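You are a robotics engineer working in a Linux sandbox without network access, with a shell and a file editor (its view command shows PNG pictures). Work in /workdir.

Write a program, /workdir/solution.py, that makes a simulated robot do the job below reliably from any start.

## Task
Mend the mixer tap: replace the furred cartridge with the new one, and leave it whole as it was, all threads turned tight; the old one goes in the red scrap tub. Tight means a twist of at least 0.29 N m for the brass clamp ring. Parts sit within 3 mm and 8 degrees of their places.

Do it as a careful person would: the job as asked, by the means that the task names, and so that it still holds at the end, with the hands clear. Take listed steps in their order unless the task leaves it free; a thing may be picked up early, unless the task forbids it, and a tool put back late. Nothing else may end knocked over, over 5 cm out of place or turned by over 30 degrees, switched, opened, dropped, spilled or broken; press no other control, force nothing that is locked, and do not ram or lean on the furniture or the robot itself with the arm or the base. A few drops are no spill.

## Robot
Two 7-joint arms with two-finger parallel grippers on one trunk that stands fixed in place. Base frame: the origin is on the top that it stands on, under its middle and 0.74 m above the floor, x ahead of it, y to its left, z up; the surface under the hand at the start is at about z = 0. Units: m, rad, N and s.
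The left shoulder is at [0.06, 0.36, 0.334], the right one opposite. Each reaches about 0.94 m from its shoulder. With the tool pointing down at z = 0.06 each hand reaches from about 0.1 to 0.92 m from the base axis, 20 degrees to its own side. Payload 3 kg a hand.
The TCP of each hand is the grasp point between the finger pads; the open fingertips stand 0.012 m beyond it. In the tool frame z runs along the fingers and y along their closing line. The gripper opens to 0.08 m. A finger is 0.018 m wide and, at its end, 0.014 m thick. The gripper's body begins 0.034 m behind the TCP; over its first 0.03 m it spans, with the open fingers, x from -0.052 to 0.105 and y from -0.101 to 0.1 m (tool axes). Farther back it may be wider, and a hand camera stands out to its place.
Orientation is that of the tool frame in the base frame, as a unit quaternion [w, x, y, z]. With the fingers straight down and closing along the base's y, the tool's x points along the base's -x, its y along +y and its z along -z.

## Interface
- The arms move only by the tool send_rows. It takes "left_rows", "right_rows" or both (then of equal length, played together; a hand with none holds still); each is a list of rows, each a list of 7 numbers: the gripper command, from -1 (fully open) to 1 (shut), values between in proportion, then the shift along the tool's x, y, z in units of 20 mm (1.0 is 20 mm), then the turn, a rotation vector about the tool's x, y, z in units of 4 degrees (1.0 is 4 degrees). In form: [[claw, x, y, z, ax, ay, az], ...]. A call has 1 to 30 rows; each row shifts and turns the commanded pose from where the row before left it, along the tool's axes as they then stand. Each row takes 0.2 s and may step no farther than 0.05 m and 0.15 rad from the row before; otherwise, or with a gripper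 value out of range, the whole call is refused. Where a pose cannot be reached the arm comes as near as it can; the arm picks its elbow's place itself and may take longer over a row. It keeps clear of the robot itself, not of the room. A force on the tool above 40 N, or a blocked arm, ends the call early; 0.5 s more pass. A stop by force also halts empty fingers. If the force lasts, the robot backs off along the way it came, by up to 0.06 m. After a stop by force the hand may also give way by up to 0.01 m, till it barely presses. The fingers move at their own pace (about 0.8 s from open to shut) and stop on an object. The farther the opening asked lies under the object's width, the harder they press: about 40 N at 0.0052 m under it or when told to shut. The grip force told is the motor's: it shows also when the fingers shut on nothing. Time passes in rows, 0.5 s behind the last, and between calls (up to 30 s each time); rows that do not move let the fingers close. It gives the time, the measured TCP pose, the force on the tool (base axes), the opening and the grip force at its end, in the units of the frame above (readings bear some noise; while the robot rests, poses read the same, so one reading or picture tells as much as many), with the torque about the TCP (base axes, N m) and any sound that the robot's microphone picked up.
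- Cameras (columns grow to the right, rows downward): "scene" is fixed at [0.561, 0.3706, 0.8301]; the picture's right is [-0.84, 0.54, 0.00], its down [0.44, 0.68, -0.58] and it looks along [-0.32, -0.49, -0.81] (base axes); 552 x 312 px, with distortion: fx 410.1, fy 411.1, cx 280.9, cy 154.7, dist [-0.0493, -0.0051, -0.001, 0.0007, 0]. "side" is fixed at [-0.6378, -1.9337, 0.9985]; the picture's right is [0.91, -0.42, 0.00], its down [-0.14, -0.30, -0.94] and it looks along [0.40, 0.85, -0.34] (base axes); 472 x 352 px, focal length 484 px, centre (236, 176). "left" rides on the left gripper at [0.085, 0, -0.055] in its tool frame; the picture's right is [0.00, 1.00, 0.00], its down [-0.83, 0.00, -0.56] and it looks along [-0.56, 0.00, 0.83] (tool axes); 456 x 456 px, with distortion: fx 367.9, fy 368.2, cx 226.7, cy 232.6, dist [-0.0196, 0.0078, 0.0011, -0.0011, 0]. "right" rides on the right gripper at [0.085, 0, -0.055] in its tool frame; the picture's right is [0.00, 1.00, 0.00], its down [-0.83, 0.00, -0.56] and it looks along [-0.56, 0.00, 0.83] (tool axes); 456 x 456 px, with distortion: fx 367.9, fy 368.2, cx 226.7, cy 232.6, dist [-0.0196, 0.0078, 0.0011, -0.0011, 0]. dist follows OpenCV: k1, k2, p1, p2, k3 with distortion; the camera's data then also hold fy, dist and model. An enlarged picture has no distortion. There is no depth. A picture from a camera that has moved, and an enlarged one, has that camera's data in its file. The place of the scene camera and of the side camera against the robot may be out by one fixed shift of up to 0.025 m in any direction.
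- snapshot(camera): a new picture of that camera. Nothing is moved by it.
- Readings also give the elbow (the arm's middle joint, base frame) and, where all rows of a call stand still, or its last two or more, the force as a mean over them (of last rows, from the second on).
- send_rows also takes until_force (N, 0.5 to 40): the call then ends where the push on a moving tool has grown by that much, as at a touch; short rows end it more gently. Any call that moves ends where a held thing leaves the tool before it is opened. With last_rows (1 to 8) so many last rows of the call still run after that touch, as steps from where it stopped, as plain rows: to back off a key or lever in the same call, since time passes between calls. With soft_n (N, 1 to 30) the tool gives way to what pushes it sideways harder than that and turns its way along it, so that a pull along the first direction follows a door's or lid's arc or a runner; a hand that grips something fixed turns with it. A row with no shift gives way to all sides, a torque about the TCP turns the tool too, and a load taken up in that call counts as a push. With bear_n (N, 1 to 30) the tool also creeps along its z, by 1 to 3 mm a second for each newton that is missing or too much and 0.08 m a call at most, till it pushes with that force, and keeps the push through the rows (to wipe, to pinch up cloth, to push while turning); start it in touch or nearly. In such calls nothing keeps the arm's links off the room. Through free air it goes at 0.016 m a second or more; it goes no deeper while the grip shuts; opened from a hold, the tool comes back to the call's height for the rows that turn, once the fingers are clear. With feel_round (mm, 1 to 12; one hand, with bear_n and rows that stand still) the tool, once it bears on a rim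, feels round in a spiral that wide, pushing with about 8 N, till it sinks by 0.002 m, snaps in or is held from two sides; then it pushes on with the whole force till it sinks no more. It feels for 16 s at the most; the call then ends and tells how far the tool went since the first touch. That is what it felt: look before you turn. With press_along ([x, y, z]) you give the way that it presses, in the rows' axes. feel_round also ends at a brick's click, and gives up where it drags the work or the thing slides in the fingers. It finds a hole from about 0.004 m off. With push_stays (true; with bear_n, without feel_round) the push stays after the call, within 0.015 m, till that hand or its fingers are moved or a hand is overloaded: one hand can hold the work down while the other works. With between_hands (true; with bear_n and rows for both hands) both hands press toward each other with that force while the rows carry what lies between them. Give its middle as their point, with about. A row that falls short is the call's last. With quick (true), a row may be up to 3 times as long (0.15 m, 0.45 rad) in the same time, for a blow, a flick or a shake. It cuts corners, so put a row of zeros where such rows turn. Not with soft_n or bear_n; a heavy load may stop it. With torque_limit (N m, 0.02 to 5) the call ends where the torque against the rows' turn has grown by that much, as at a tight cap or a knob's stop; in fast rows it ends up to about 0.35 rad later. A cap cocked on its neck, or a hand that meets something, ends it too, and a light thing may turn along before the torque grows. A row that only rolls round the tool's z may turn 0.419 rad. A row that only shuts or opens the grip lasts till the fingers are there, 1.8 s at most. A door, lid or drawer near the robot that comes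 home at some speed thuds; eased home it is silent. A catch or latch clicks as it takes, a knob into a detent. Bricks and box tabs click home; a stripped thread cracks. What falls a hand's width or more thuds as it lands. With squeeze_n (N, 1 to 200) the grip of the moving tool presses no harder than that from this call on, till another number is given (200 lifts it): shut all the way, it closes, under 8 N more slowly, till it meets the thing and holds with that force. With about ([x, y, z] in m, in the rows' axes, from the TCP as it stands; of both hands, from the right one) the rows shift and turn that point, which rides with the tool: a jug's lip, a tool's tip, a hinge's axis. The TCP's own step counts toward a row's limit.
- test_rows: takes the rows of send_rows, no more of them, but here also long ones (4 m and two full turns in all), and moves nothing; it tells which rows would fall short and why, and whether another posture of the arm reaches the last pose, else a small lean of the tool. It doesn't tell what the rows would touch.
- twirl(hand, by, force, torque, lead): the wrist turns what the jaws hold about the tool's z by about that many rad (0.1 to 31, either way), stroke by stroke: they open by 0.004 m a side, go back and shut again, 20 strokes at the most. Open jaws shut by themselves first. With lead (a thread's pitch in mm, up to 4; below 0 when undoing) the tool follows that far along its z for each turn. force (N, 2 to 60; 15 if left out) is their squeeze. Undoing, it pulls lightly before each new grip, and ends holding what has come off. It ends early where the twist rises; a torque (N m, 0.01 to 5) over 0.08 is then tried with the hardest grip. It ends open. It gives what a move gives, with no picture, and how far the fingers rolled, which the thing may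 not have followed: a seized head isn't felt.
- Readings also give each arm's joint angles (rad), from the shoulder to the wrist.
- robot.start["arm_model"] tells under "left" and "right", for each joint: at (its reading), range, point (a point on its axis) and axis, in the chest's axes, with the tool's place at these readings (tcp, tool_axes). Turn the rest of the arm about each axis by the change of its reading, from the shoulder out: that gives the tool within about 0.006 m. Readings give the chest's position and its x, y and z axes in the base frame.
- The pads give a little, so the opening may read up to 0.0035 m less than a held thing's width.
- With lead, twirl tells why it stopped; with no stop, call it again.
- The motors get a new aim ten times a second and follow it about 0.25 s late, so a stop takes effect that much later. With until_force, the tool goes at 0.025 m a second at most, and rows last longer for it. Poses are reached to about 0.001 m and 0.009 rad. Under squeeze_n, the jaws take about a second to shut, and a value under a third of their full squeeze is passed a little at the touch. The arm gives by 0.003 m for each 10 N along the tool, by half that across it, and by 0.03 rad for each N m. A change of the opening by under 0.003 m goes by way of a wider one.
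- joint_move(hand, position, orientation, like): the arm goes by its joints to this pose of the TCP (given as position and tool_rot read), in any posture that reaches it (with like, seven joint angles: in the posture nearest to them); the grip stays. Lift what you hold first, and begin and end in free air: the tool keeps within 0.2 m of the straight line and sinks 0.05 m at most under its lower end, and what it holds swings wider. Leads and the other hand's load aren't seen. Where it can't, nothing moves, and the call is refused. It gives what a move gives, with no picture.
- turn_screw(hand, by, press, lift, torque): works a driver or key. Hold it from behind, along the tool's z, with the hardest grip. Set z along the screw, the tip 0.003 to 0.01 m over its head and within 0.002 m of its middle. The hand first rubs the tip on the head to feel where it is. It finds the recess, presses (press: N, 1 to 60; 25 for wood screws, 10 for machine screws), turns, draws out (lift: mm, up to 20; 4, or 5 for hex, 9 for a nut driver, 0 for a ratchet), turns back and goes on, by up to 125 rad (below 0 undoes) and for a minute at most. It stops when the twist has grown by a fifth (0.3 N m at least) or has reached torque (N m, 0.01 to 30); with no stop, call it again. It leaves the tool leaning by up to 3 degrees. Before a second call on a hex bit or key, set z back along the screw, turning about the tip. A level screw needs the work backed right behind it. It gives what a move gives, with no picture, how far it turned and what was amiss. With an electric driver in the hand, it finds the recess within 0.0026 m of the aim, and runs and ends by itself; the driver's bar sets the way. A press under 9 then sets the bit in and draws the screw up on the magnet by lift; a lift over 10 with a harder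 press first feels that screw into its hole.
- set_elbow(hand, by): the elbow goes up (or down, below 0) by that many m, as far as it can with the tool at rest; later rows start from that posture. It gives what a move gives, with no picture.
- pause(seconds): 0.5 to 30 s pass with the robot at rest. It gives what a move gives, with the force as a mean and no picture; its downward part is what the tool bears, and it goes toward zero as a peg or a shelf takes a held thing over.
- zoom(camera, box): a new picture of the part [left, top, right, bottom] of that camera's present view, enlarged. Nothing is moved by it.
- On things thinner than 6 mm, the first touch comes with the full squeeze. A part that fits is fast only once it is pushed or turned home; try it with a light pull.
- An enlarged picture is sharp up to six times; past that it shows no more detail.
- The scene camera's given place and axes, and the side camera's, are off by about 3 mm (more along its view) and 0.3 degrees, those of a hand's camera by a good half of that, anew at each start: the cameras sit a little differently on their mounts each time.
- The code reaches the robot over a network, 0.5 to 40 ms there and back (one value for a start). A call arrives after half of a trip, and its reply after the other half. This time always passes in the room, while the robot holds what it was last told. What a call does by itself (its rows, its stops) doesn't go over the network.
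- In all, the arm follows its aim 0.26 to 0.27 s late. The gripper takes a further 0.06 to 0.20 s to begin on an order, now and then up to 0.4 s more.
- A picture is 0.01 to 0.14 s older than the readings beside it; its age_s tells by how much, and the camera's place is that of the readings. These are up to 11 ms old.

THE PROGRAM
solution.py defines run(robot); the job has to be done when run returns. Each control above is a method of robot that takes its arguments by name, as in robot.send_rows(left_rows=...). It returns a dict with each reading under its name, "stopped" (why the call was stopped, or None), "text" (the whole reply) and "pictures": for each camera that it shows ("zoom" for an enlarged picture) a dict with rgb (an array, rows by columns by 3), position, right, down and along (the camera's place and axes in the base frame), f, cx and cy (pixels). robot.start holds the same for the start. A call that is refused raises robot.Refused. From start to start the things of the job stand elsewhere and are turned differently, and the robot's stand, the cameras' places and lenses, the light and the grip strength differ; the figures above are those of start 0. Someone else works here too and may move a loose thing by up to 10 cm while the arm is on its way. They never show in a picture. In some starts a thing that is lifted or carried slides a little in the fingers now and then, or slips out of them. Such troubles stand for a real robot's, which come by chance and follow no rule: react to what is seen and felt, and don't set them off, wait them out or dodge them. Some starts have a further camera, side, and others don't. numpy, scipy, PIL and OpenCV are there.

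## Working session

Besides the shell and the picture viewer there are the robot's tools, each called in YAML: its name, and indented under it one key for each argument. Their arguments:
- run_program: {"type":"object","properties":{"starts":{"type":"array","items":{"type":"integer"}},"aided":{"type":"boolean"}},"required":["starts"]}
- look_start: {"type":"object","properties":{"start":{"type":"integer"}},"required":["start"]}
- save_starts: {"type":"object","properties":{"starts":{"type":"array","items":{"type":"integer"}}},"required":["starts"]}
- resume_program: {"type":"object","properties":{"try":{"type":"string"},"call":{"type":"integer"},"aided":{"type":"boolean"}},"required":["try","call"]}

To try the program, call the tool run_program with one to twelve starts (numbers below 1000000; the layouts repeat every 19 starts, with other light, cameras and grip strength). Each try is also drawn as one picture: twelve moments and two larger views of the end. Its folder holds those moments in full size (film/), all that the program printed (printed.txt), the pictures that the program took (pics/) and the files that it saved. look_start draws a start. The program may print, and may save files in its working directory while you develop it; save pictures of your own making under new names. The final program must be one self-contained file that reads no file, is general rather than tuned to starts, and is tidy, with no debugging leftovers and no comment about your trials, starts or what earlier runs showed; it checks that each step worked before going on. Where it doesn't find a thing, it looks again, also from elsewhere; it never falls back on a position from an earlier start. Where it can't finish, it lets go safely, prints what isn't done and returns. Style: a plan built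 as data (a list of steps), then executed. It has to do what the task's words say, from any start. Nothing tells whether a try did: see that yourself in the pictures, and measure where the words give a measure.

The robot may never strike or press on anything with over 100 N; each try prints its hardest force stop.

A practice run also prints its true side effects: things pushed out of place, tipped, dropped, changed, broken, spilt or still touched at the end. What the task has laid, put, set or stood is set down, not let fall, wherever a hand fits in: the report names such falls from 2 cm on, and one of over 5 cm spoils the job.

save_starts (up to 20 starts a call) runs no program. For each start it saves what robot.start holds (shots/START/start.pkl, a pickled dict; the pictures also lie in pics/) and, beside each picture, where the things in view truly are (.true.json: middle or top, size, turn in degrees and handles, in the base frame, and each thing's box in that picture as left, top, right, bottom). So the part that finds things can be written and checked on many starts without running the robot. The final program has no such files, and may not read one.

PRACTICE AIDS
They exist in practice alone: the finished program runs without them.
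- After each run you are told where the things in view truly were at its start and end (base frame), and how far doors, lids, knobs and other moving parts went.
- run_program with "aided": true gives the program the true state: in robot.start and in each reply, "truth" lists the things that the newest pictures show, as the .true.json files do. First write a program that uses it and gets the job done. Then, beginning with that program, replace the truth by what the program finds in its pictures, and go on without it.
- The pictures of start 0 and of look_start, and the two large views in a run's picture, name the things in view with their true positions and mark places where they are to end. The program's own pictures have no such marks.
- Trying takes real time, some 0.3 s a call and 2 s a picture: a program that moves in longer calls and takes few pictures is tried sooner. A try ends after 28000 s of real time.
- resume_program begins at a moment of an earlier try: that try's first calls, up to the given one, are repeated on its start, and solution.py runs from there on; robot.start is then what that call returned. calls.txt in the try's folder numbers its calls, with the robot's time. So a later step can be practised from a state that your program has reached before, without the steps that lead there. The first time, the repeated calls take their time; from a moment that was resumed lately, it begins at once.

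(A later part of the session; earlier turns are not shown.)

```bash
cd /workdir; cat src/00_head.py src/10_arm.py src/20_view.py
```

```text
"""Replaces the cartridge of a mixer tap with one arm, guided by that hand's camera and by touch.

A pose is the array [x, y, z, yaw, pitch, roll] (m and degrees; all angles zero: fingers straight down,
the camera on the side of the base's -x). Yaw is never wrapped, so that the wrist turns the right way round.
"""
import re
from contextlib import suppress
from dataclasses import dataclass
from functools import cache, cached_property, partial
from itertools import islice, permutations, product

import cv2
import numpy as np
from scipy import ndimage
from scipy.optimize import least_squares
from scipy.spatial.transform import Rotation


class Trouble(Exception):
    """A step did not work out, but may be tried again."""


class NoWay(Trouble):
    """None of the poses asked for is both clear and in reach."""


# ---------------------------------------------------------------- geometry

DOWN = np.diag([-1.0, 1.0, -1.0])
UP = np.array([0.0, 0.0, 1.0])
CAMERA_AT = np.array([0.085, 0.0, -0.056])


def pose_at(xy, z, yaw, pitch=0.0, roll=0.0):
    return np.array([xy[0], xy[1], z, yaw, pitch, roll], float)


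def changed(pose, **new):
    pose = np.array(pose, float)
    for name, value in new.items():
        pose[("x", "y", "z", "yaw", "pitch", "roll").index(name)] = value
    return pose


def axes(pose):
    return Rotation.from_euler("ZYX", pose[3:], degrees=True).as_matrix() @ DOWN


def heading(degrees):
    return np.array([np.cos(np.radians(degrees)), np.sin(np.radians(degrees))])


def bearing(vector):
    return float(np.degrees(np.arctan2(vector[1], vector[0])))


def wrap(degrees, near=0.0, period=360.0):
    return near + (degrees - near + period / 2) % period - period / 2


def turn_z(degrees):
    return Rotation.from_euler("z", degrees, degrees=True).as_matrix()


def norm(vector):
    return float(np.linalg.norm(vector))


def subdivide(path, step, turn):
    """The poses along a path, no more than step (m) and turn (degrees) apart."""
    poses = [path[0]]
    for a, b in zip(path, path[1:]):
        count = int(np.ceil(max(norm(b[:3] - a[:3]) / step, norm(b[3:] - a[3:]) / turn) - 1e-9))
        poses += [a + (b - a) * (i + 1) / count for i in range(count)]
    return poses


# ---------------------------------------------------------------- the arm

class Arm:
    """One arm: its readings, its moves and its kinematics."""

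    def __init__(self, robot, side):
        self.robot, self.side = robot, side
        self.outward = 1.0 if side == "left" else -1.0
        self.reply = robot.start
        self.claw = -1.0
        self.snapped = False
        model, chest = robot.start["arm_model"][side], np.array(robot.start["chest position"])
        self.zero = np.array(model["at"])
        self.low, self.high = np.array(model["range"]).T
        self.points = np.array(model["point"]) + chest
        self.lines = np.array(model["axis"]) / np.linalg.norm(model["axis"], axis=1, keepdims=True)
        self.tip = np.array(model["tcp"]) + chest
        self.tip_axes = Rotation.from_matrix(np.array(model["tool_axes"]).T).as_matrix()
        self.shoulder = self.points[0]
        self.aim = np.zeros(6)
        self.aim = self.pose

    def read(self, name):
        return self.reply[f"{self.side}_{name}"]

    @property
    def pose(self):
        w, x, y, z = self.read("tool_rot")
        angles = (Rotation.from_quat([x, y, z, w]) * Rotation.from_matrix(DOWN)).as_euler("ZYX", degrees=True)
        angles[0] = wrap(angles[0], self.aim[3])
        return np.r_[self.read("position"), angles]

    @property
    def gap(self):
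        return self.read("finger_gap")

    @property
    def force(self):
        return np.array(self.reply.get(f"{self.side}_mean force", self.read("ft_force")))

    @property
    def stopped(self):
        return self.reply["stopped"] or ""

    def note(self, reply):
        """Keeps a reply, and whether the last that was heard of a catch was its taking or its letting go."""
        self.reply = reply
        for sound in re.findall("snap|pop", str(reply.get("heard"))):
            self.snapped = sound == "snap"

    def rows(self, poses):
        rows = []
        for a, b in zip(poses, poses[1:]):
            shift = axes(a).T @ (b[:3] - a[:3]) / 0.02
            turn = Rotation.from_matrix(axes(a).T @ axes(b)).as_rotvec(degrees=True) / 4
            rows.append([float(v) for v in (self.claw, *shift, *turn)])
        return rows

    def send(self, rows, **options):
        self.note(self.robot.send_rows(**{f"{self.side}_rows": rows}, **options))

    def move(self, *path, step=0.035, turn=7.5, **options):
        """Goes along the path. Tells whether it came to its end."""
        poses = subdivide([self.aim, *path], step, turn)
        for first in range(0, len(poses) - 1, 30):
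            stretch = poses[first:first + 31]
            self.send(self.rows(stretch), **options)
            self.aim = stretch[-1]
            miss = self.pose - self.aim
            if self.stopped or "out of reach" in self.reply["text"] or norm(miss[:3]) > 0.012 or norm(miss[3:]) > 5:
                self.aim = self.pose
                return False
            if "soft_n" in options or "bear_n" in options:
                self.aim = self.pose
        return True

    def settle(self, goal, within=0.0008):
        """Goes to a pose nearby, and corrects it by its reading."""
        self.move(goal, step=0.01)
        for _ in range(4):
            miss = goal - self.pose
            if norm(miss[:2]) < within and abs(miss[2]) < 0.001 and norm(miss[3:]) < 0.8:
                break
            self.aim = goal - 0.8 * miss
            self.move(goal)
        self.aim = goal.copy()

    def hold_still(self, rows=2, **options):
        self.send([[self.claw, 0, 0, 0, 0, 0, 0]] * rows, **options)

    def fingers(self, gap, squeeze=200):
        self.claw = float(np.clip(1 - gap / 0.04, -1, 1))
        self.send([[self.claw, 0, 0, 0, 0, 0, 0]], squeeze_n=squeeze)

    def rehearse(self, path):
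        """Tries a path without moving. Gives the last pose that is in reach and the robot's objection, if any."""
        step = 0.025
        while len(poses := subdivide([self.aim, *path], step, max(5.0, 100 * step))) > 31:
            step *= 1.1
        if len(poses) < 2:
            return self.aim, ""
        text = self.robot.test_rows(**{f"{self.side}_rows": self.rows(poses)})["text"]
        short = re.search(r"fall short: row (\d+)", text)
        return (poses[int(short.group(1)) - 1], text) if short else (poses[-1], "")

    def forward(self, joints):
        """The TCP, the tool's axes, and a point and a direction of each joint's axis."""
        turn, shift, points, lines = np.eye(3), np.zeros(3), [], []
        steps = Rotation.from_rotvec(self.lines * (joints - self.zero)[:, None]).as_matrix()
        for point, line, step in zip(self.points, self.lines, steps):
            points.append(turn @ point + shift)
            lines.append(turn @ line)
            shift = shift + turn @ (point - step @ point)
            turn = turn @ step
        return turn @ self.tip + shift, turn @ self.tip_axes, np.array(points), np.array(lines)

    def posture(self, pose, swing):
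        """Joint angles for a pose, with the elbow swung outward by about that many degrees; None if there are none."""
        reach = bearing(pose[:2] - self.shoulder[:2])
        guess = np.radians([-self.outward * reach - 80, swing, 95, 130, 0, 60, self.outward * (pose[3] - reach)])
        wanted = axes(pose)

        def miss(joints):
            tip, tool, points, _ = self.forward(joints)
            line = (points[4] - points[0]) / norm(points[4] - points[0])
            beside = np.cross(UP, line) * self.outward
            elbow = points[3] - points[0]
            swung = np.arctan2(elbow @ beside, elbow @ np.cross(line, beside) * self.outward)
            return np.r_[tip - pose[:3], 0.3 * Rotation.from_matrix(wanted @ tool.T).as_rotvec(),
                         0.003 * (swung - np.radians(swing))]

        low, high = self.low + 0.03, self.high - 0.03
        fit = least_squares(miss, np.clip(guess, low + 0.01, high - 0.01), bounds=(low, high), max_nfev=60)
        return fit.x if norm(fit.fun[:6]) < 0.002 else None

    def jump(self, pose, joints):
        """Goes by the joints to a pose, in the posture nearest to the given one. Tells whether it did."""
        x, y, z, w = Rotation.from_matrix(axes(pose)).as_quat()
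        try:
            self.note(self.robot.joint_move(hand=self.side, position=[float(v) for v in pose[:3]],
                                            orientation=[float(v) for v in (w, x, y, z)],
                                            like=[float(v) for v in joints]))
        except self.robot.Refused:
            return False
        self.aim = pose.copy()
        if self.stopped:
            self.aim = self.pose
        return not self.stopped

    def park(self, azimuth=63.0):
        """Turns the whole arm away to its own side, with the upper arm upright."""
        joints = np.radians([-azimuth, -3, 0, 123, 0, 60, 0])
        tip = self.forward(joints)[0]
        return self.jump(pose_at(tip, max(tip[2], 0.34), azimuth * self.outward), joints)

    def natural_yaw(self, xy):
        return bearing(np.asarray(xy)[:2] - self.shoulder[:2])

    def yaw_near(self, yaw, xy):
        """The same yaw, written as the turn that the wrist can make at that place."""
        return wrap(yaw, self.natural_yaw(xy) - 80 * self.outward)

# ---------------------------------------------------------------- pictures

class View:
    """A picture with its camera's geometry. The mount is the camera's small shift (m) and turn (rad) on the hand."""

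    def __init__(self, picture, mount=np.zeros(6)):
        self.picture = picture
        self.rgb = np.asarray(picture["rgb"], np.float32)
        self.focal = np.array([picture["f"], picture.get("fy") or picture["f"]])
        self.middle = np.array([picture["cx"], picture["cy"]]) - 0.5
        self.lens = np.zeros(5) if picture.get("dist") is None else np.array(picture["dist"], float)
        self.size = np.array(self.rgb.shape[1::-1])
        self.remount(mount)

    def remount(self, mount):
        given = np.column_stack([self.picture[name] for name in ("right", "down", "along")])
        self.eye = np.array(self.picture["position"]) + given @ mount[:3]
        self.axes = given @ Rotation.from_rotvec(mount[3:]).as_matrix()

    def project(self, points):
        local = (np.asarray(points) - self.eye) @ self.axes
        x, y = np.moveaxis(np.clip(local[..., :2] / np.maximum(local[..., 2:], 1e-3), -2, 2), -1, 0)
        k1, k2, p1, p2, k3 = self.lens
        r2 = x * x + y * y
        swell = 1 + r2 * (k1 + r2 * (k2 + r2 * k3))
        bent = np.stack([x * swell + 2 * p1 * x * y + p2 * (r2 + 2 * x * x),
                         y * swell + 2 * p2 * x * y + p1 * (r2 + 2 * y * y)], axis=-1)
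        return self.middle + self.focal * bent

    def on_level(self, pixels, z):
        """The points at height z that are seen at these pixels."""
        flat = (np.reshape(pixels, (-1, 1, 2)) - self.middle) / self.focal
        flat = cv2.undistortPoints(flat, np.eye(3), self.lens).reshape(-1, 2)
        rays = np.c_[flat, np.ones(len(flat))] @ self.axes.T
        return self.eye + rays * ((z - self.eye[2]) / np.minimum(rays[:, 2], -1e-3))[:, None]

    def shows(self, points, border=2):
        pixels = self.project(points)
        return np.all((pixels >= border) & (pixels <= self.size - 1 - border), axis=-1)

    def colours(self, points, image=None):
        return sample(self.rgb if image is None else image, self.project(points))

    def box_round(self, point, radius):
        """The square of the picture that holds a ball, for an enlargement."""
        half = np.clip(self.focal[0] * radius / max((point - self.eye) @ self.axes[:, 2], 0.02), 38, min(self.size) / 2)
        centre = np.clip(self.project(point), half, self.size - half)
        return [int(round(v)) for v in (*(centre - half), *(centre + half))]


def sample(image, pixels, border=cv2.BORDER_REPLICATE):
    """The image's values at fractional pixels, for an array of pixels of any shape."""
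    flat = np.asarray(pixels, np.float32).reshape(-1, 2)
    padded = np.resize(flat, (-(-len(flat) // 512), 512, 2))
    values = cv2.remap(image, padded, None, cv2.INTER_LINEAR, borderMode=border)
    return values.reshape(-1, *image.shape[2:])[:len(flat)].reshape(*np.shape(pixels)[:-1], *image.shape[2:])


def patch(centre, half, step):
    """A level square of points round a centre."""
    offsets = np.arange(-round(half / step), round(half / step) + 1) * step
    return np.asarray(centre) + np.stack(np.broadcast_arrays(offsets[:, None], offsets[None, :], 0.0), axis=-1)


def log_rgb(rgb):
    return np.moveaxis(np.log(np.maximum(rgb, 0) + 8), -1, 0)


def brightness(rgb):
    return log_rgb(rgb).mean(axis=0)


def redness(rgb):
    red, green, blue = log_rgb(rgb)
    return red - np.maximum(green, blue)


def blueness(rgb):
    red, green, blue = log_rgb(rgb)
    return blue - (red + green) / 2


def yellowness(rgb):
    red, green, blue = log_rgb(rgb)
    return np.minimum(red, green) - blue


def tint(rgb):
    red, green, blue = log_rgb(rgb)
    return np.stack([red - green, blue - green], axis=-1)
```

```bash
cd /workdir; cat src/30_tap.py; sed -n 1,260p src/40_parts.py
```

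```text
# ---------------------------------------------------------------- finding the tap and the tub

SCREWS = np.array([[x, y, 0.017] for x in (-0.044, 0.044) for y in (-0.064, 0.064)])
DOTS = np.array([[-0.004, -0.005, 0.1653], [-0.004, 0.005, 0.1653]])
PLATE = np.array([0.12, 0.16, 0.012])
TUB = np.array([0.13, 0.1, 0.04])
TUB_FLOOR = 0.004


def placed(points, spot):
    """Points of a thing in the base frame, for the thing's spot [x, y, z, yaw]."""
    return np.asarray(points) @ turn_z(spot[3]).T + spot[:3]


def blob(image, radius):
    """How much each place stands out from its surroundings, for a blob of that radius (pixels)."""
    image = image.astype(np.float32)
    return cv2.GaussianBlur(image, (0, 0), 0.55 * radius) - cv2.GaussianBlur(image, (0, 0), 1.6 * radius)


def peaks(score, least, spacing, count):
    found = np.argwhere((score == ndimage.maximum_filter(score, spacing)) & (score > least))
    return found[np.argsort(-score[tuple(found.T)])[:count]]


def find_plates(view):
    """The likely spots of the tap's dark plate with its bright screws, up to a half turn, as (score, spot)."""
    step = 0.0015
    grid = patch(view.on_level(view.middle, SCREWS[0, 2])[0], 0.5, step)
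    light = brightness(view.colours(grid)).astype(np.float32)
    usual = np.median(light[view.shows(grid)])
    darkness = usual - cv2.medianBlur(np.uint8(light * 40), 15) / 40
    heads = grid[tuple(peaks(blob(light, 0.004 / step) * (darkness > 0.2) * view.shows(grid), 0.1, 7, 60).T)]
    plate = np.array([[x, y, PLATE[2]] for x in np.linspace(-0.052, 0.052, 9) for y in np.linspace(-0.072, 0.072, 11)])
    rim = np.array([[x, y, 0.0] for x in (-0.04, 0, 0.04) for y in (-0.095, 0.095)])
    found = []
    for first, second in permutations(heads, 2):
        for a, b in ((0, 1), (0, 2), (1, 3), (0, 3), (1, 2)):
            if abs(norm(second - first) - norm(SCREWS[b] - SCREWS[a])) < 0.004:
                yaw = bearing(second - first) - bearing(SCREWS[b] - SCREWS[a])
                spot = np.r_[(first + second) / 2 - turn_z(yaw) @ (SCREWS[a] + SCREWS[b]) / 2, yaw]
                misses = np.linalg.norm(placed(SCREWS, spot)[:, None] - heads, axis=-1).min(axis=1)
                inside = view.colours(placed(plate, spot))
                shade = np.percentile(brightness(inside), 30)
                plain = (abs(brightness(inside) - shade) < 0.17) & (np.linalg.norm(tint(inside), axis=-1) < 0.22)
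                edged = np.mean(brightness(view.colours(placed(rim, spot))) > shade + 0.25)
                score = np.sum(misses < 0.004) + 4 * plain.mean() * (shade < usual - 0.25) + 2 * edged
                found.append((score, spot))
    distinct = []
    for score, spot in sorted(found, key=lambda entry: -entry[0]):
        if score > 5 and all(norm(spot[:2] - other[:2]) > 0.01 for _, other in distinct):
            distinct.append((score, spot))
    return distinct[:4]


def centroid(grid, weights):
    return np.tensordot(weights, grid, 2) / weights.sum()


def find_screw(view, near, reach):
    """The middle of the dark recess in a bright screw head, or None."""
    step = 0.0002
    grid = patch(near, reach + 0.005, step)
    light = brightness(view.colours(grid)).astype(np.float32)
    radius = np.linalg.norm(patch((0, 0, 0), 0.006, step), axis=-1)
    model = np.select([radius < 0.002, radius < 0.005], [0.0, 1.0], 0.3).astype(np.float32)
    match = cv2.matchTemplate(light, model, cv2.TM_CCOEFF_NORMED)
    middle = grid[tuple(np.array(np.unravel_index(match.argmax(), match.shape)) + len(model) // 2)]
    if match.max() < 0.55 or not view.shows(middle, 14):
        return None
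    radius = np.linalg.norm(grid - middle, axis=-1)
    level = (light[radius < 0.001].mean() + np.percentile(light[(radius > 0.003) & (radius < 0.004)], 25)) / 2
    weights = np.clip((level - light) / 0.2 + 0.5, 0, 1) * (radius < 0.003)
    return centroid(grid, weights) if weights.sum() > 20 else None


def find_dots(view, near, reach):
    """The red and the blue dot on a lever's hub, or None."""
    step = max(0.0002, reach / 200)
    grid = patch(near, reach + 0.008, step)
    rgb = view.colours(grid)
    marks = (redness(rgb), blueness(rgb))
    scores = [blob(mark, 0.0026 / step) * view.shows(grid, 6) for mark in marks]
    reds, blues = (map(tuple, peaks(score, 0.07, int(0.004 / step), 8)) for score in scores)
    pairs = [(scores[0][red] * scores[1][blue], red, blue) for red, blue in product(reds, blues)
             if abs(norm(grid[red] - grid[blue]) - norm(DOTS[1] - DOTS[0])) < 0.0016]
    if not pairs:
        return None
    dots = []
    for mark, index in zip(marks, max(pairs)[1:]):
        radius = np.linalg.norm(grid - grid[index], axis=-1)
        inner, outer = np.median(mark[radius < 0.0015]), np.median(mark[(radius > 0.0036) & (radius < 0.005)])
        if inner - outer < 0.12:
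            return None
        dots.append(centroid(grid, np.clip((mark - outer) / (inner - outer) * 5 - 1.5, 0, 1) * (radius < 0.004)))
    return np.array(dots)


def tap_marks(view, tap):
    """The screws and dots that a view shows of a roughly known tap, as (point on the tap, pixel)."""
    found = [(screw, find_screw(view, placed(screw, tap), 0.008)) for screw in SCREWS]
    dots = find_dots(view, placed(DOTS.mean(axis=0), tap), 0.016)
    found += [] if dots is None else list(zip(DOTS, dots))
    return [(point, view.project(seen)) for point, seen in found if seen is not None]


def adjust_tap(views, tap):
    """The tap's spot and the camera's mount that best explain the marks in views from several sides."""
    marks = [(view, point, pixel) for view in views for point, pixel in tap_marks(view, tap)]
    if len(marks) < 8:
        raise Trouble("too few of the tap's screws and dots are in sight")

    def misses(state):
        for view in views:
            view.remount(state[4:])
        seen = [(view.project(placed(point, state[:4])) - pixel) / (0.001 * view.focal) for view, point, pixel in marks]
        return np.r_[np.ravel(seen), 2 * state[2] / 0.001, 2 * state[4:] / (0.0015, 0.0015, 0.002, 0.003, 0.003, 0.003)]

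    fit = least_squares(misses, np.r_[tap, np.zeros(6)], loss="soft_l1", f_scale=2.0, x_scale="jac")
    if np.median(abs(fit.fun)) > 1.5:
        raise Trouble("the views of the tap disagree")
    return fit.x[:4], fit.x[4:]


def find_tub(view):
    """The spot of the red tub (its yaw is that of the long side), or None."""
    red = ndimage.binary_opening(redness(cv2.GaussianBlur(view.rgb, (0, 0), 1.0)) > 0.25, iterations=2)
    labels, count = ndimage.label(red)
    for label in range(1, count + 1):
        corners = view.on_level(np.argwhere(labels == label)[:, ::-1], 0.8 * TUB[2])
        middle, sides, angle = cv2.minAreaRect(np.float32(corners[:, :2] * 1000))
        if np.all(abs(np.sort(sides)[::-1] / 1000 - TUB[:2]) < 0.018):
            return np.array([middle[0] / 1000, middle[1] / 1000, 0.0, angle + 90 * (sides[1] > sides[0])])
    return None



# ---------------------------------------------------------------- the parts

class Shape:
    """A turned body and the edges that show on it. All is given in mm, with the middle of the foot as the origin.

    The section is a closed list of (radius, height), the circles are (radius, height, x, y), the lines pairs of points,
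    and the flanks, whose outline shows from the side, pairs of (radius, height).
    """

    def __init__(self, section, circles=(), lines=(), flanks=()):
        self.section = np.zeros((400, 160), np.uint8)
        cv2.fillPoly(self.section, [np.int32(np.round(4 * np.array(section) + (0, 20)))], 1)
        self.flanks = flanks
        self.fixed = [self.line(*ends) for ends in lines]
        for radius, height, *middle in circles:
            around = np.array([[*heading(angle), 0.0] for angle in range(0, 360, 15 if middle else 5)])
            self.fixed.append((radius * around + [*(middle or (0, 0)), height], np.cross(UP, around)))
        self.points = np.concatenate([points for points, _ in self.fixed]) / 1000

    @staticmethod
    def line(start, end):
        along = np.subtract(end, start)
        points = np.linspace(start, end, int(np.clip(norm(along), 5, 24)) + 4)[2:-2]
        return points, np.tile(along / norm(along), (len(points), 1))

    def edges(self, eye):
        """The points (m) and the tangents of the edges that an eye sees."""
        found = list(self.fixed)
        for flank, side in product(self.flanks, (1, -1)):
            angle = bearing(eye) + side * np.degrees(np.arccos(min(flank[0][0] / 1000 / norm(eye[:2]), 1.0)))
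            found.append(self.line(*([*(radius * heading(angle)), height] for radius, height in flank)))
        points, tangents = map(np.concatenate, zip(*found))
        seen = self.in_sight(points / 1000, eye)
        return points[seen] / 1000, tangents[seen]

    def in_sight(self, points, eye):
        """Which points the body does not hide from an eye."""
        rays = (eye - points) / np.linalg.norm(eye - points, axis=1, keepdims=True)
        way = 4000 * (points[:, None] + rays[:, None] * np.arange(0.0025, 0.07, 0.001)[:, None])
        rows = np.clip(way[..., 2] + 20.5, 0, 399).astype(int)
        columns = np.clip(np.hypot(way[..., 0], way[..., 1]) + 0.5, 0, 159).astype(int)
        return ~self.section[rows, columns].any(axis=1)


@dataclass(eq=False)
class Hold:
    """A place where the fingers can take a part."""
    width: float                    # between the fingers
    height: float                   # of the TCP
    ahead: float = 0.0              # how far the TCP is from the part's spot
    play: float = 90.0              # how far the fingers may be turned from square
    spare: float = 0.024            # how much wider they are opened
    turn: float = 0.0               # the hand's yaw less the spot's, when the fingers are square

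    def pose(self, spot, yaw, pitch=0.0):
        z = spot[2] + max(self.height, least_height(pitch))
        return pose_at(spot[:2] + self.ahead * heading(spot[3]), z, yaw, pitch)

    def square_yaw(self, spot, near):
        return wrap(spot[3] + self.turn, near, 180) if self.play < 90 else near


@dataclass(eq=False)
class Lie:
    """A way in which a part lies on the table. The part's spot is the point of the table under its middle.

    A hand that has the yaw of a fallen part's spot turns it toward upright by pitching.
    """
    shape: Shape
    holds: list                     # the proper one first, then those for tight places
    angles: tuple = (0, 0, 0)       # how the part is turned: about its own axis, then about x, then about y
    middle: tuple = (0.0, 0.0)      # how far along its axis the middle is, and how high over the table
    tips: tuple = ()                # the hand's pitch before and after each of the turns that stand it up
    favour: float = 0.0             # what its fit to a picture counts more than those of the other lies

    @property
    def directed(self):
        return self.holds[0].play < 90

    @cached_property
    def turn(self):
        return Rotation.from_euler("zxy", self.angles, degrees=True).as_matrix()

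    @property
    def sideways(self):
        return abs(self.turn[2, 2]) < 0.5

    def frame(self, spot):
        """The part's axes and the middle of its foot."""
        turn = turn_z(spot[3]) @ self.turn
        return turn, spot[:3] + self.middle[1] * UP - self.middle[0] * turn[:, 2]

    def points(self, points, spot):
        turn, foot = self.frame(spot)
        return np.asarray(points) @ turn.T + foot

    def hinders(self, hold, spot, yaw, pitch):
        """Whether other places of the part than the hold are in the way of a leaning hand."""
        pose = hold.pose(spot, hold.square_yaw(spot, yaw), pitch)
        x, y, z = ((self.points(self.shape.points, spot) - pose[:3]) @ axes(pose)).T
        return np.any((z < -0.031) & (x > -0.055) | (z < 0.012) & (abs(x) < 0.009) & (abs(y) > hold.width / 2 + 0.002))


CARTRIDGE_BODY = [(0, 0), (17, 0), (17, 38), (11.5, 40), (11.5, 57), (4, 57), (4, 71), (0, 71)]
LEVER_HUB = [(0, 0), (20.3, 0), (20.3, 22), (0, 25)]
DOME_SHELL = [(25, 1), (27, 1), (27, 22), (23, 32), (14, 35), (14, 33), (22, 30), (25, 20)]
STOP_RING_BODY = [(13, 2), (17.5, 2), (17.5, 9.5), (13, 9.5)]
CLAMP_RING_BODY = [(21, 0.5), (23.5, 0.5), (23.5, 16.5), (13, 16.5), (13, 14), (21, 14)]
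HUB_TOP = 0.0263
MOUTH = 0.103
LUG = np.array([0.0195, 0.0, 0.036])
CHROME, RED, BRASS, BLUE, FUR = (0.125, -0.13), (1.1, -0.19), (0.35, -0.88), (-0.21, 0.37), (0.27, -0.42)
QUARTER_TURN, TOPPLE, STEEP_TOPPLE = (-25, 57), (0, 50), (0, 60)


def round_holds(width, height):
    return [Hold(width, height), Hold(width, height, spare=0.01)]


def cartridge_lies():
    upright = Shape(CARTRIDGE_BODY, [(17, 1.9), (17.4, 12.5), (17.2, 38), (12, 40.3), (11.6, 57.7)])
    lying = Shape(CARTRIDGE_BODY, [(17, 0.5), (17.2, 38), (11.8, 57.5)],
                  [((-3, 0, 73), (3, 0, 73)), ((0, -3, 73), (0, 3, 73))],
                  [((17.4, 0), (17.4, 38)), ((12, 40), (12, 57)), ((5.4, 58), (5.4, 72))])
    holds = [Hold(0.034, 0.018, 0.011, 15), Hold(0.034, 0.018, 0.011, 0, 0.01), Hold(0.024, 0.018, -0.018, 0, 0.01),
             Hold(0.01, 0.018, -0.038, 20, 0.014)]
    return [Lie(upright, [Hold(0.024, 0.052), Hold(0.01, 0.073)]),
            Lie(lying, holds, (0, 0, -90), (0.033, 0.017), [QUARTER_TURN])]


def cartridge_leans():
    """The ways in which a cartridge rests askew in the mouth of the tap. Their spot is in the middle of the mouth."""
    shape, leans = cartridge_lies()[1].shape, []
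    for tilt in range(30, 80, 12):
        (cos, sin), (width, along) = heading(tilt), (0.024, 0.05) if tilt < 50 else (0.034, 0.025)
        hold = Hold(width, along * cos + 0.017 * sin + 0.004, (0.014 - along) * sin, 60, 0.04)
        leans.append(Lie(shape, [hold], (0, 0, -tilt), (0.014, 0.014 * cos + 0.017 * sin), [QUARTER_TURN]))
    return leans


def lever_lies():
    upright = Shape(LEVER_HUB, [(20.7, 1.7), (20.8, 23.2), (2.8, 26.3, -4, 5), (2.8, 26.3, -4, -5)],
                    [((22, y, 25.5), (84, y, 32)) for y in (-9.3, 9.3)])
    socket = [(5, 5, 0), (-5, 5, 0), (-5, -5, 0), (5, -5, 0), (5, 5, 0)]
    inverted = Shape(LEVER_HUB, [(21, 0)], [((22, y, 15), (87, y, 28)) for y in (-9.3, 9.3)] + list(zip(socket, socket[1:])))
    lies = [Lie(upright, [Hold(0.042, 0.0145, play=35), Hold(0.019, 0.024, 0.05, 0, 0.012)]),
            Lie(inverted, [Hold(0.042, 0.0285, 0.0, 0, 0.034), Hold(0.042, 0.0285, spare=0.014)],
                (90, -4.2, 180), (0.0, 0.026), [QUARTER_TURN, TOPPLE])]
    for side in (1, -1):
        edges = [((22, -9 * side, low), (87, -9 * side, high)) for low, high in ((15, 28), (25.5, 32))]
        lying = Shape(LEVER_HUB, [(21, 0), (20.5, 24)], edges, [((21, 0), (21, 23))])
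        lies.append(Lie(lying, [Hold(0.042, 0.024, 0.01, 0, 0.034), Hold(0.025, 0.028, 0.0, 20, 0.02, 90)],
                        (97.6 * side, 0, -90), (0.012, 0.021), [TOPPLE]))
    return lies


def dome_lies():
    upright = Shape(DOME_SHELL, [(27.6, 2.6), (27.8, 22.3), (23.6, 32.8), (13.4, 35.8)])
    inverted = Shape(DOME_SHELL, [(28.4, 3), (25.5, 3), (20.7, 33), (13.5, 34)])
    on_edge = Shape(DOME_SHELL, [(28.1, 1), (25.5, 1), (23.8, 33)], flanks=[((28.1, 1), (28.1, 22)), ((28.1, 22), (23.8, 33))])
    return [Lie(upright, round_holds(0.054, 0.019)),
            Lie(inverted, round_holds(0.054, 0.024), (0, 0, 180), (0.0, 0.034), [QUARTER_TURN, STEEP_TOPPLE]),
            Lie(on_edge, [Hold(0.054, 0.029, 0.005, 10)], (0, 0, -104), (0.017, 0.027), [STEEP_TOPPLE])]


def stop_ring_lies():
    upright = Shape(STOP_RING_BODY, [(17.9, 2.1), (17.9, 10.4), (12.4, 10.1), (12.5, 2.8)])
    on_edge = Shape(STOP_RING_BODY, [(17.9, 1.2), (17.9, 10.2)], flanks=[((17.9, 1), (17.9, 10.4))])
    return [Lie(upright, round_holds(0.035, 0.0135)),
            Lie(on_edge, [Hold(0.035, 0.021, 0.0, 10), Hold(0.009, 0.028, 0.0, 30, 0.024, 90)],
                (0, 0, -90), (0.0057, 0.0178), [TOPPLE])]


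def clamp_ring_lies():
    upright = Shape(CLAMP_RING_BODY, [(24, 0.5), (24.5, 17), (12.7, 17.4), (12.9, 13.9)])
    inverted = Shape(CLAMP_RING_BODY, [(24, 0.3), (20.6, 0.3), (20.6, 13.5), (12.8, 13.7)])
    on_edge = Shape(CLAMP_RING_BODY, [(24, 0.3), (24, 16.7), (20.6, 0.3), (12.8, 16.7)], flanks=[((24.2, 0), (24.2, 17))])
    return [Lie(upright, round_holds(0.047, 0.0165)),
            Lie(inverted, round_holds(0.047, 0.017), (0, 0, 180), (0.0, 0.0165), [QUARTER_TURN, TOPPLE], favour=0.12),
            Lie(on_edge, [Hold(0.047, 0.026, 0.0, 10), Hold(0.016, 0.04, 0.0, 30, 0.024, 90)],
                (0, 0, -90), (0.008, 0.024), [TOPPLE])]


@dataclass(eq=False)
class Part:
    """A part of the tap. Its spot is [x, y, z, yaw]; the yaw points along the handle or at the lug."""
    name: str
    lies: list          # the ways in which it can lie, upright first
    colour: tuple       # its tint against the table's
    face: tuple         # the inner radius, outer radius and height of what is seen from above
    radius: float
    height: float
    seat: float         # the height of its foot in the tap
    snaps: bool = False
    threaded: bool = False
    keyed: bool = False
    handle: float = 0.0
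    bore: float = 0.0   # the width of the hole in its top
    leans: tuple = ()   # the ways in which it can rest askew on the tap
    place: str = "tap"
    spot: np.ndarray = None
    misses: int = 0     # how often it has been looked for in vain

    def __post_init__(self):
        self.lie = self.upright = self.lies[0]
        self.hold = self.upright.holds[0]
        self.width, self.grip = self.hold.width, self.hold.height

    @property
    def fallen(self):
        return self.lie is not self.upright

    def outline(self, spot):
        """Points that span the part's underside."""
        rims = [[*(self.radius * heading(angle)), z] for angle in range(0, 360, 30) for z in {0.0, self.fallen * self.height}]
        handle = [[x, y, 0.01] for x in np.arange(0.03, self.handle + 0.005, 0.015) for y in (-0.01, 0.01)]
        points = self.lie.points([[0.0, 0.0, 0.0], *rims, *handle], spot)
        return np.c_[points[:, :2], np.maximum(points[:, 2], spot[2])]

    def rim(self, spot):
        """Points on the outer part of the upright part's face."""
        inner, outer, height = self.face
        radii = np.linspace(max(inner, 0.6 * outer), outer, 4)
        return placed([[*(radius * heading(angle)), height] for radius in radii for angle in range(0, 360, 10)], spot)

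    def crest(self):
        """A few points on top of the part's round body."""
        own = self.lie.shape.points
        points = self.lie.points(own[np.hypot(own[:, 0], own[:, 1]) < self.radius + 0.002], self.spot)
        top = points[points[:, 2] > points[:, 2].max() - 0.0015]
        return (0.8 * top + 0.2 * top.mean(axis=0))[::1 + len(top) // 12]

    def block(self):
        ends = self.lie.points([(0, 0, 0), (max(self.handle - 0.015, 0), 0, self.height)], self.spot)
        return Block(*ends[:, :2], self.radius, ends[:, 2].max() + self.radius * norm(self.lie.turn[:2, 2]))


def make_parts():
    cartridge, leans = ((0.0, 0.016, 0.035), 0.02, 0.073, 0.081), cartridge_leans()
    return {
        "lever": Part("lever", lever_lies(), CHROME, (0.0, 0.018, 0.024), 0.021, 0.034, 0.139,
                      snaps=True, keyed=True, handle=0.09),
        "dome": Part("chrome dome", dome_lies(), CHROME, (0.0, 0.024, 0.03), 0.027, 0.034, 0.103, snaps=True, bore=0.028),
        "stop ring": Part("red stop ring", stop_ring_lies(), RED, (0.013, 0.017, 0.009), 0.018, 0.009, 0.121),
        "clamp ring": Part("brass clamp ring", clamp_ring_lies(), BRASS, (0.014, 0.023, 0.016), 0.024, 0.016, 0.105,
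                           threaded=True),
        "old cartridge": Part("furred cartridge", cartridge_lies(), FUR, *cartridge, leans=leans),
        "new cartridge": Part("new cartridge", cartridge_lies(), BLUE, *cartridge, leans=leans, keyed=True, place="table"),
    }


# ---------------------------------------------------------------- seeing the parts

def has_colour(rgb, colour, table_tint):
    """How well colours agree with a part's, from 0 to 1."""
    seen, colour = tint(rgb) - table_tint, np.array(colour) / norm(colour) ** 2
    along, across = seen @ colour, abs(seen @ (colour[1], -colour[0]))
    return (np.clip(2.5 * along - 0.75 - 2 * across, 0, 1) * (along < 3)).astype(np.float32)
```

```bash
cd /workdir; sed -n 261,440p src/40_parts.py; cat src/50_room.py
```

```text
def is_table(rgb, table_tint):
    return np.linalg.norm(tint(rgb) - table_tint, axis=-1) < 0.06


def likely_places(view, part, table_tint, anyhow=False):
    """The places on the table where a view shows a ring or disc of the part's size and colour, the likeliest first.

    If the part may lie anyhow, a small patch of its colour will do.
    """
    step, (inner, outer, height) = 0.0015, part.face
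    grid = patch(view.on_level(view.middle, height)[0], 1.1 * view.eye[2], step)
    rgb = view.colours(grid, cv2.GaussianBlur(view.rgb, (0, 0), 0.7))
    own, table = has_colour(rgb, part.colour, table_tint), np.float32(is_table(rgb, table_tint))
    radius = np.linalg.norm(patch((0, 0, 0), part.radius + 0.018, step), axis=-1)
    face, hole, core, outside = (zone / max(zone.sum(), 1) for zone in (
        (radius >= inner) & (radius <= outer), radius < inner - 0.004, radius < 0.011, radius > part.radius + 0.008))
    score = np.max([cv2.filter2D(own, -1, zone - outside) for zone in [face - 0.5 * hole] + anyhow * [0.8 * core]], axis=0)
    score *= view.shows(grid, 8) * (0.6 + 0.4 * cv2.filter2D(table, -1, outside))
    return [grid[tuple(index)] * (1, 1, 0) for index in peaks(score, 0.33, 21, 8)]


def fit_edges(view, shape, frame, spans):
    """Moves a shape within the given spans until its edges lie on those of the picture.

    frame(state) gives the shape's axes and origin. Gives the state and the share of the edges that are seen.
    """
    image = np.log(cv2.GaussianBlur(view.rgb, (0, 0), 0.8) + 20)
    spans, state = np.array(spans, float), np.zeros(len(spans))
    side = min(int(round(6000 ** (1 / len(spans)))) // 2, 10)
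    grid = np.array(list(product(np.linspace(-1, 1, 2 * side + 1), repeat=len(spans))))
    offsets = np.arange(-160, 161) * 0.5

    def pixels(at, points):
        turn, origin = frame(at)
        return view.project(points @ turn.T + origin)

    for share in (1.0, 0.4, 0.15, 0.06):
        turn, origin = frame(state)
        points, tangents = shape.edges((view.eye - origin) @ turn)
        shown = view.shows(points @ turn.T + origin, 4)
        if shown.sum() < 15:
            return state, 0.0
        points = points[shown]
        here = pixels(state, points)
        normals = (pixels(state, points + 1e-4 * tangents[shown]) - here)[:, ::-1] * (1, -1)
        normals /= np.linalg.norm(normals, axis=1, keepdims=True) + 1e-12
        slopes = np.array([np.sum((pixels(state + step, points) - here) * normals, axis=1) for step in np.diag(0.01 * spans)])
        across = sample(image, here[:, None] + offsets[:, None] * normals[:, None])
        strength = np.linalg.norm(ndimage.gaussian_filter1d(across, 1.5, axis=1, order=1), axis=-1)
        edges = strength / (strength + 0.03) * (strength / (ndimage.maximum_filter1d(strength, 9, axis=1) + 1e-9)) ** 2
        shifts = 200 * share * slopes
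        blur = max(1.0, 0.4 * np.sqrt(np.mean(np.sum(shifts ** 2, axis=0))) / side)
        smooth = ndimage.gaussian_filter1d(edges, blur, axis=1)
        index = np.clip(np.round(grid @ shifts).astype(int) + 160, 0, 320)
        trials = state + grid * share * spans
        scores = smooth[np.arange(len(points)), index].mean(axis=1) * (1 - 0.03 * np.mean((trials / spans) ** 2, axis=1))
        state = trials[scores.argmax()]
    found = ndimage.maximum_filter1d(edges, 7, axis=1)[np.arange(len(points)), index[scores.argmax()]]
    return state, float(np.mean(found > 0.2))


def fit_spot(view, lie, spot, shift, turn=0.0):
    """The spot near the given one where a part that lies in a given way fits a picture best."""
    def moved(state):
        return spot + (state[0], state[1], 0.0, state[2] if turn else 0.0)

    return moved(fit_edges(view, lie.shape, lambda state: lie.frame(moved(state)), [shift, shift] + [turn] * bool(turn))[0])


def lug_yaw(view, shape, spot):
    """Where a standing cartridge's lug points: square to a side of the stem, where something pale stands out."""
    image = np.log(cv2.GaussianBlur(view.rgb, (0, 0), 0.7) + 20)
    strip = np.array([[[x, y, 0.0725] for y in np.linspace(-0.0032, 0.0032, 17)] for x in np.arange(0.0028, 0.0058, 0.0001)])

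    def straightness(yaw):
        profile = view.colours(placed(strip, changed(spot, yaw=yaw)), image).mean(axis=1)
        return np.linalg.norm(profile[2:] - profile[:-2], axis=-1).max()

    def standing_out(yaw):
        if not shape.in_sight(turn_z(yaw)[None] @ LUG, view.eye - spot[:3])[0]:
            return 0.05
        lug, *sides = (view.colours(placed(patch(LUG, 0.0008, 0.0004), changed(spot, yaw=yaw + turn))).mean(axis=(0, 1))
                       for turn in (0, 24, -24))
        return min(min(blueness(side) - blueness(lug), log_rgb(lug).min() - log_rgb(side).min()) for side in sides)

    sides = np.array([straightness(yaw) for yaw in range(360)]).reshape(4, 90).sum(axis=0)
    return float(max(ndimage.gaussian_filter1d(sides, 2, mode="wrap").argmax() + np.arange(0, 360, 90), key=standing_out))


def lever_by_dots(view, place):
    """The spot of a lever that stands near a place, as the dots on its hub tell it; None if they are not seen."""
    dots = find_dots(view, place + HUB_TOP * UP, 0.012)
    if dots is None:
        return None
    yaw = bearing(dots[1] - dots[0]) - 90
    return np.r_[dots.mean(axis=0)[:2] - DOTS[0, 0] * heading(yaw), place[2], yaw]


def measure(view, part, lie, guess):
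    """The spot of a part that lies in a given way near a guessed spot; None for a lever whose dots are not seen."""
    if lie is not part.upright:
        return fit_spot(view, lie, guess, 0.004, 5 * lie.directed)
    if part.handle:
        spot = lever_by_dots(view, guess[:3])
        return None if spot is None else fit_spot(view, lie, spot, 0.002, 8)
    spot = fit_spot(view, lie, guess, 0.005)
    return changed(spot, yaw=lug_yaw(view, lie.shape, spot)) if part.keyed else spot


def grain_of(view, blur):
    """The direction of a picture's edges, as vectors at twice their angle; blur is given in pixels."""
    image = np.log(cv2.GaussianBlur(view.rgb, (0, 0), 1.0) + 20)
    grain = np.sum((np.gradient(image, axis=1) + 1j * np.gradient(image, axis=0)) ** 2, axis=-1)
    grain /= abs(grain) + 0.0008
    return cv2.GaussianBlur(np.dstack([grain.real, grain.imag]), (0, 0), blur)


def agreement(view, grain, lie, spot, shifts=np.zeros((1, 2)), every=1):
    """How well the edges of a lie run with the grain of a picture, when moved by each of the shifts (pixels)."""
    turn, origin = lie.frame(spot)
    points, tangents = (found[::every] for found in lie.shape.edges((view.eye - origin) @ turn))
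    here, onward = (view.project((points + step * tangents) @ turn.T + origin) for step in (0.0, 1e-4))
    across = np.exp(2j * np.angle((onward - here) @ (1j, -1)))
    found = sample(grain, here + shifts[..., None, :], cv2.BORDER_CONSTANT)
    return np.tensordot(found, np.c_[across.real, across.imag]) / len(points)


def recognise(view, part, place):
    """The way in which a part lies near a place, in an enlarged view: a score from 0 to 1, the lie and the spot."""
    scale = view.focal[0] / norm(view.eye - place)
    coarse, fine = grain_of(view, 0.0012 * scale), grain_of(view, 0.0004 * scale)
    places = patch(place, 0.016 + part.handle / 2, 0.0025)
    shifts = view.project(places + 0.02 * UP) - view.project(place + 0.02 * UP)
    fits = []
    for lie in part.lies:
        yaws = part.spot[3] + np.arange(-180, 180, 4) if lie.directed else [part.spot[3]]
        scores = np.array([agreement(view, coarse, lie, np.r_[place, yaw], shifts, 3) for yaw in yaws])
        for yaw, *index in peaks(scores, 0.85 * scores.max(), 3, 4):
            if (spot := measure(view, part, lie, np.r_[places[tuple(index)], yaws[yaw]])) is not None:
                unturned = 0.015 * (heading(spot[3]) @ heading(part.spot[3]) - 1)
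                fits.append((agreement(view, fine, lie, spot)[0] + lie.favour + unturned, lie, spot))
    return max(fits, key=lambda fit: fit[0], default=(0.0, None, None))


def recognise_lean(view, part, seat, table_tint):
    """The lie and the spot of a part that rests askew in the tap; None if it fits better upright, or is not there."""
    grain = grain_of(view, 0.0012 * view.focal[0] / norm(view.eye - seat[:3]))
    spine = np.linspace(0.014, 0.054, 20)[:, None] * UP
    fits = [(agreement(view, grain, part.upright, seat)[0], None)]
    for lie, yaw in product(part.leans, range(0, 360, 5)):
        spot = changed(seat, z=MOUTH, yaw=yaw)
        if has_colour(view.colours(lie.points(spine, spot)), part.colour, table_tint).mean() > 0.85:
            fits.append((agreement(view, grain, lie, spot)[0], (lie, spot)))
    return max(fits, key=lambda fit: fit[0])[1]


def measure_in_hand(view, part, pose, foot, twist):
    """How far a held part has slid along the tool's x and z, and the share of its edges that are seen."""
    def frame(state):
        dx, dz, turn = np.r_[state, 0.0][:3]
        return axes(pose) @ DOWN @ turn_z(twist + turn), pose[:3] + axes(pose) @ (foot + (dx, 0.0, dz))

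    state, seen = fit_edges(view, part.upright.shape, frame, [0.005, 0.011] + [6] * bool(part.handle))
    return np.array([state[0], 0.0, state[1]]), seen


def measure_on_tap(view, part, seat):
    """How high over its seat a part is found on the tap's axis, and the share of its edges that are seen."""
    def frame(rise, state):
        return turn_z(seat[3]), seat[:3] + (state[0], state[1], rise + state[2])

    fits = [(rise, *fit_edges(view, part.upright.shape, partial(frame, rise), (0.0006, 0.0006, 0.007))) for rise in (0, 0.01, 0.02, 0.03)]
    rise, state, seen = max(fits, key=lambda fit: fit[2] - 2 * fit[0])
    return rise + state[2], seen

# ---------------------------------------------------------------- the room

@dataclass
class Block:
    """An upright obstacle: all that is within a radius of a line on the table, up to a height."""
    start: np.ndarray
    end: np.ndarray
    radius: float
    top: float

    def distance(self, points):
        return distance_to_line(points[..., :2], self.start, self.end) - self.radius

    def hides(self, points, eye):
        """Which points on the table an eye cannot see for this block."""
        rise = min(self.top / eye[2], 1.0)
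        far = points[..., :2] + (eye[:2] - points[..., :2]) * rise
        return np.any([distance_to_line(on, points[..., :2], far) < self.radius + 0.012
                       for on in np.linspace(self.start, self.end, 4)], axis=0)


def distance_to_line(points, start, end):
    (x, y), (dx, dy) = (np.moveaxis(vectors, -1, 0) for vectors in (points - start, end - start))
    share = np.clip((x * dx + y * dy) / (dx * dx + dy * dy + 1e-12), 0, 1)
    return np.hypot(x - share * dx, y - share * dy)


@cache
def hand_points(gap):
    """Points of the tool frame that span the underside of the gripper, its camera, its fingers and the wrist."""
    span = np.linspace(-0.101, 0.101, 16)
    palm = [[x, y, z] for x, z in ((-0.033, -0.052), (-0.024, -0.035), (-0.008, -0.035), (0.008, -0.035), (0.024, -0.035),
                                   (0.033, -0.052), (0.033, -0.095)) for y in span]
    mount = [[x, y, -0.034] for x in np.linspace(-0.052, 0.105, 13) for y in np.linspace(-0.02, 0.02, 4)]
    camera = [[0.105, y, -0.08] for y in (-0.02, 0.0, 0.02)]
    fingers = [[x, side * (gap / 2 + y), z] for x in (-0.009, 0.0, 0.009) for side in (-1, 1)
               for y, z in ((0.0, 0.012), (0.014, 0.012), (0.02, -0.003), (0.026, -0.015))]
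    flange = [[-0.055, y, z] for y in np.linspace(-0.06, 0.06, 5) for z in np.linspace(-0.09, -0.27, 7)]
    wrist = [[0.0, y, z] for y in (-0.13, -0.09, 0.09, 0.13) for z in np.linspace(-0.17, -0.27, 4)]
    return np.array(palm + mount + camera + fingers + flange + wrist)


def least_height(pitch):
    """How near the TCP of a pitched hand may come to the table."""
    cos, sin = heading(pitch)
    return 0.0015 + max(0.012 * cos + 0.009 * abs(sin), 0.052 * sin - 0.04 * cos)


class Room:
    """What stands on the table, as far as it has been seen."""
    CELL = 0.005

    def __init__(self, parts, shoulders):
        self.parts = parts
        self.tap = self.tub = None
        self.cells = patch((0.25, 0.0, 0.0), 0.7, self.CELL)
        self.bare = np.zeros(self.cells.shape[:2], bool)
        self.from_bare = np.zeros(self.cells.shape[:2])
        self.strange = np.zeros(self.cells.shape[:2])
        self.table_tint = None
        self.robot = [Block(at[:2] - (0.05, 0), at[:2], 0.12, 0.6) for at in shoulders]
        self.robot.append(Block(np.array([-0.12, 0.0]), np.array([0.01, 0.0]), 0.065, 0.3))

    def learn_table(self, views):
        ahead = patch((0.22, 0.0, 0.0), 0.14, 0.01)
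        self.table_tint = np.median(np.concatenate([tint(v.colours(ahead))[v.shows(ahead)] for v in views]), axis=0)

    def chart(self, views):
        """Notes where the table is bare. All else that is not known counts as a slope that rises from its edge."""
        covered = np.zeros_like(self.bare)
        for view in views:
            pixels = view.project(self.cells) / view.size
            seen = view.shows(self.cells) & ((pixels[..., 1] < 0.69) | (abs(pixels[..., 0] - 0.5) < 0.27))
            table = is_table(view.colours(self.cells, cv2.GaussianBlur(view.rgb, (0, 0), 1.2)), self.table_tint)
            hidden = np.any([block.hides(self.cells, view.eye) for block in self.blocks() + self.robot], axis=0)
            self.bare |= ndimage.binary_opening(seen & table & ~hidden, iterations=2)
            covered |= seen & ~table & ~hidden
        self.from_bare = ndimage.distance_transform_edt(~self.bare) * self.CELL
        strange = ndimage.binary_opening(ndimage.binary_closing(covered, iterations=3) & ~self.bare)
        depth = ndimage.distance_transform_edt(strange) * self.CELL
        self.strange = np.where(strange, np.minimum(0.06 + 1.5 * depth, 0.27), 0.0)

    def avoid(self, place, radius):
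        self.bare &= np.linalg.norm(self.cells[..., :2] - place[:2], axis=-1) > radius

    def index(self, points):
        index = np.round((points[..., :2] - self.cells[0, 0, :2]) / self.CELL).astype(int)
        return tuple(np.moveaxis(np.clip(index, 0, len(self.cells) - 1), -1, 0))

    def blocks(self, ignoring=()):
        """The known obstacles, but for those to be ignored: parts, "tap", "spout", "plate", the floor of the "tub"."""
        found = [part.block() for part in self.parts
                 if part.spot is not None and part.place not in ("hand", "lost") and part not in ignoring
                 and not (part.place == "tap" and "tap" in ignoring)]
        if self.tap is not None and "tap" not in ignoring:
            axis, spout, side = self.tap[:2], heading(self.tap[3]), heading(self.tap[3] + 90)
            found.append(Block(axis, axis, 0.029, 0.12))
            found += [Block(axis + across * side, axis + across * side + 0.105 * spout, 0.008, 0.096)
                      for across in (-0.008, 0.008) if "spout" not in ignoring]
            found += [Block(axis + along * spout - 0.06 * side, axis + along * spout + 0.06 * side, 0.024, 0.018)
                      for along in (-0.038, 0.0, 0.038) if "plate" not in ignoring]
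        if self.tub is not None:
            corners = placed([(-0.06, -0.045, 0), (0.06, -0.045, 0), (0.06, 0.045, 0), (-0.06, 0.045, 0)], self.tub)[:, :2]
            found += [Block(*wall, 0.007, TUB[2]) for wall in zip(corners, np.roll(corners, 1, axis=0))]
            if "tub" not in ignoring:
                found.append(Block(*placed([(-0.02, 0, 0), (0.02, 0, 0)], self.tub)[:, :2], 0.045, TUB_FLOOR))
        return found

    def ground(self, place):
        """What a thing at a place lies on, and the height of that."""
        for name, spot, size, height in (("plate", self.tap, PLATE, PLATE[2]), ("tub", self.tub, TUB, TUB_FLOOR)):
            if np.all(abs((place[:3] - spot[:3]) @ turn_z(spot[3]))[:2] < size[:2] / 2):
                return name, height
        return "table", 0.0

    def clearance(self, points, ignoring=()):
        """How far the points keep from what is known, and how deep they reach into what is not."""
        gaps = [np.maximum(block.distance(points), points[..., 2] - block.top).min() for block in self.blocks(ignoring)]
        return min(gaps, default=1.0), max(0.0, (self.strange[self.index(points)] - points[..., 2]).max())

    def admits(self, part, place):
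        """Whether a part may have come to lie at a place. In falling, it may have pushed another one aside."""
        unlike = [other for other in self.parts if other.place == "table" and other.colour != part.colour]
        known, _ = self.clearance(place[None, :3] * (1, 1, 0), [part, *unlike, "spout", "plate", "tub"])
        charted = self.from_bare[self.index(place)] < 0.04 or self.ground(place)[0] == "tub"
        return known > 0 and (charted or norm(place[:2] - self.tap[:2]) < 0.2)

    def behind_tap(self, place, eye):
        """Whether an eye that looks toward a place sees the tap instead, or what lies on it."""
        return Block(self.tap[:2], self.tap[:2], 0.012, 0.16).hides(place + 0.02 * UP, eye)

    def credit(self, part, lie, spot):
        """What a fit counts more where the part is expected, and less where the tap's own chrome may deceive."""
        expected = lie is part.lie and norm(spot[:3] - part.spot[:3]) < 0.005
        x, y = (spot - self.tap)[:2] @ turn_z(self.tap[3])[:2, :2]
        at_tap = self.ground(spot)[0] == "plate" or (0 < x < 0.13 and abs(y) < 0.03)
        return 0.06 * expected - 0.12 * (at_tap and part.colour == CHROME)

    def is_free(self, part, spot):
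        """Whether a part can lie there, on bare table and with room for the fingers."""
        points = part.outline(spot) * (1, 1, 0)
        ring = spot[:2] + np.array([(part.radius + 0.02) * heading(angle) for angle in range(0, 360, 30)])
        return (self.bare[self.index(points)].all() and self.bare[self.index(ring)].all()
                and self.clearance(points, [part])[0] > 0.04)
```

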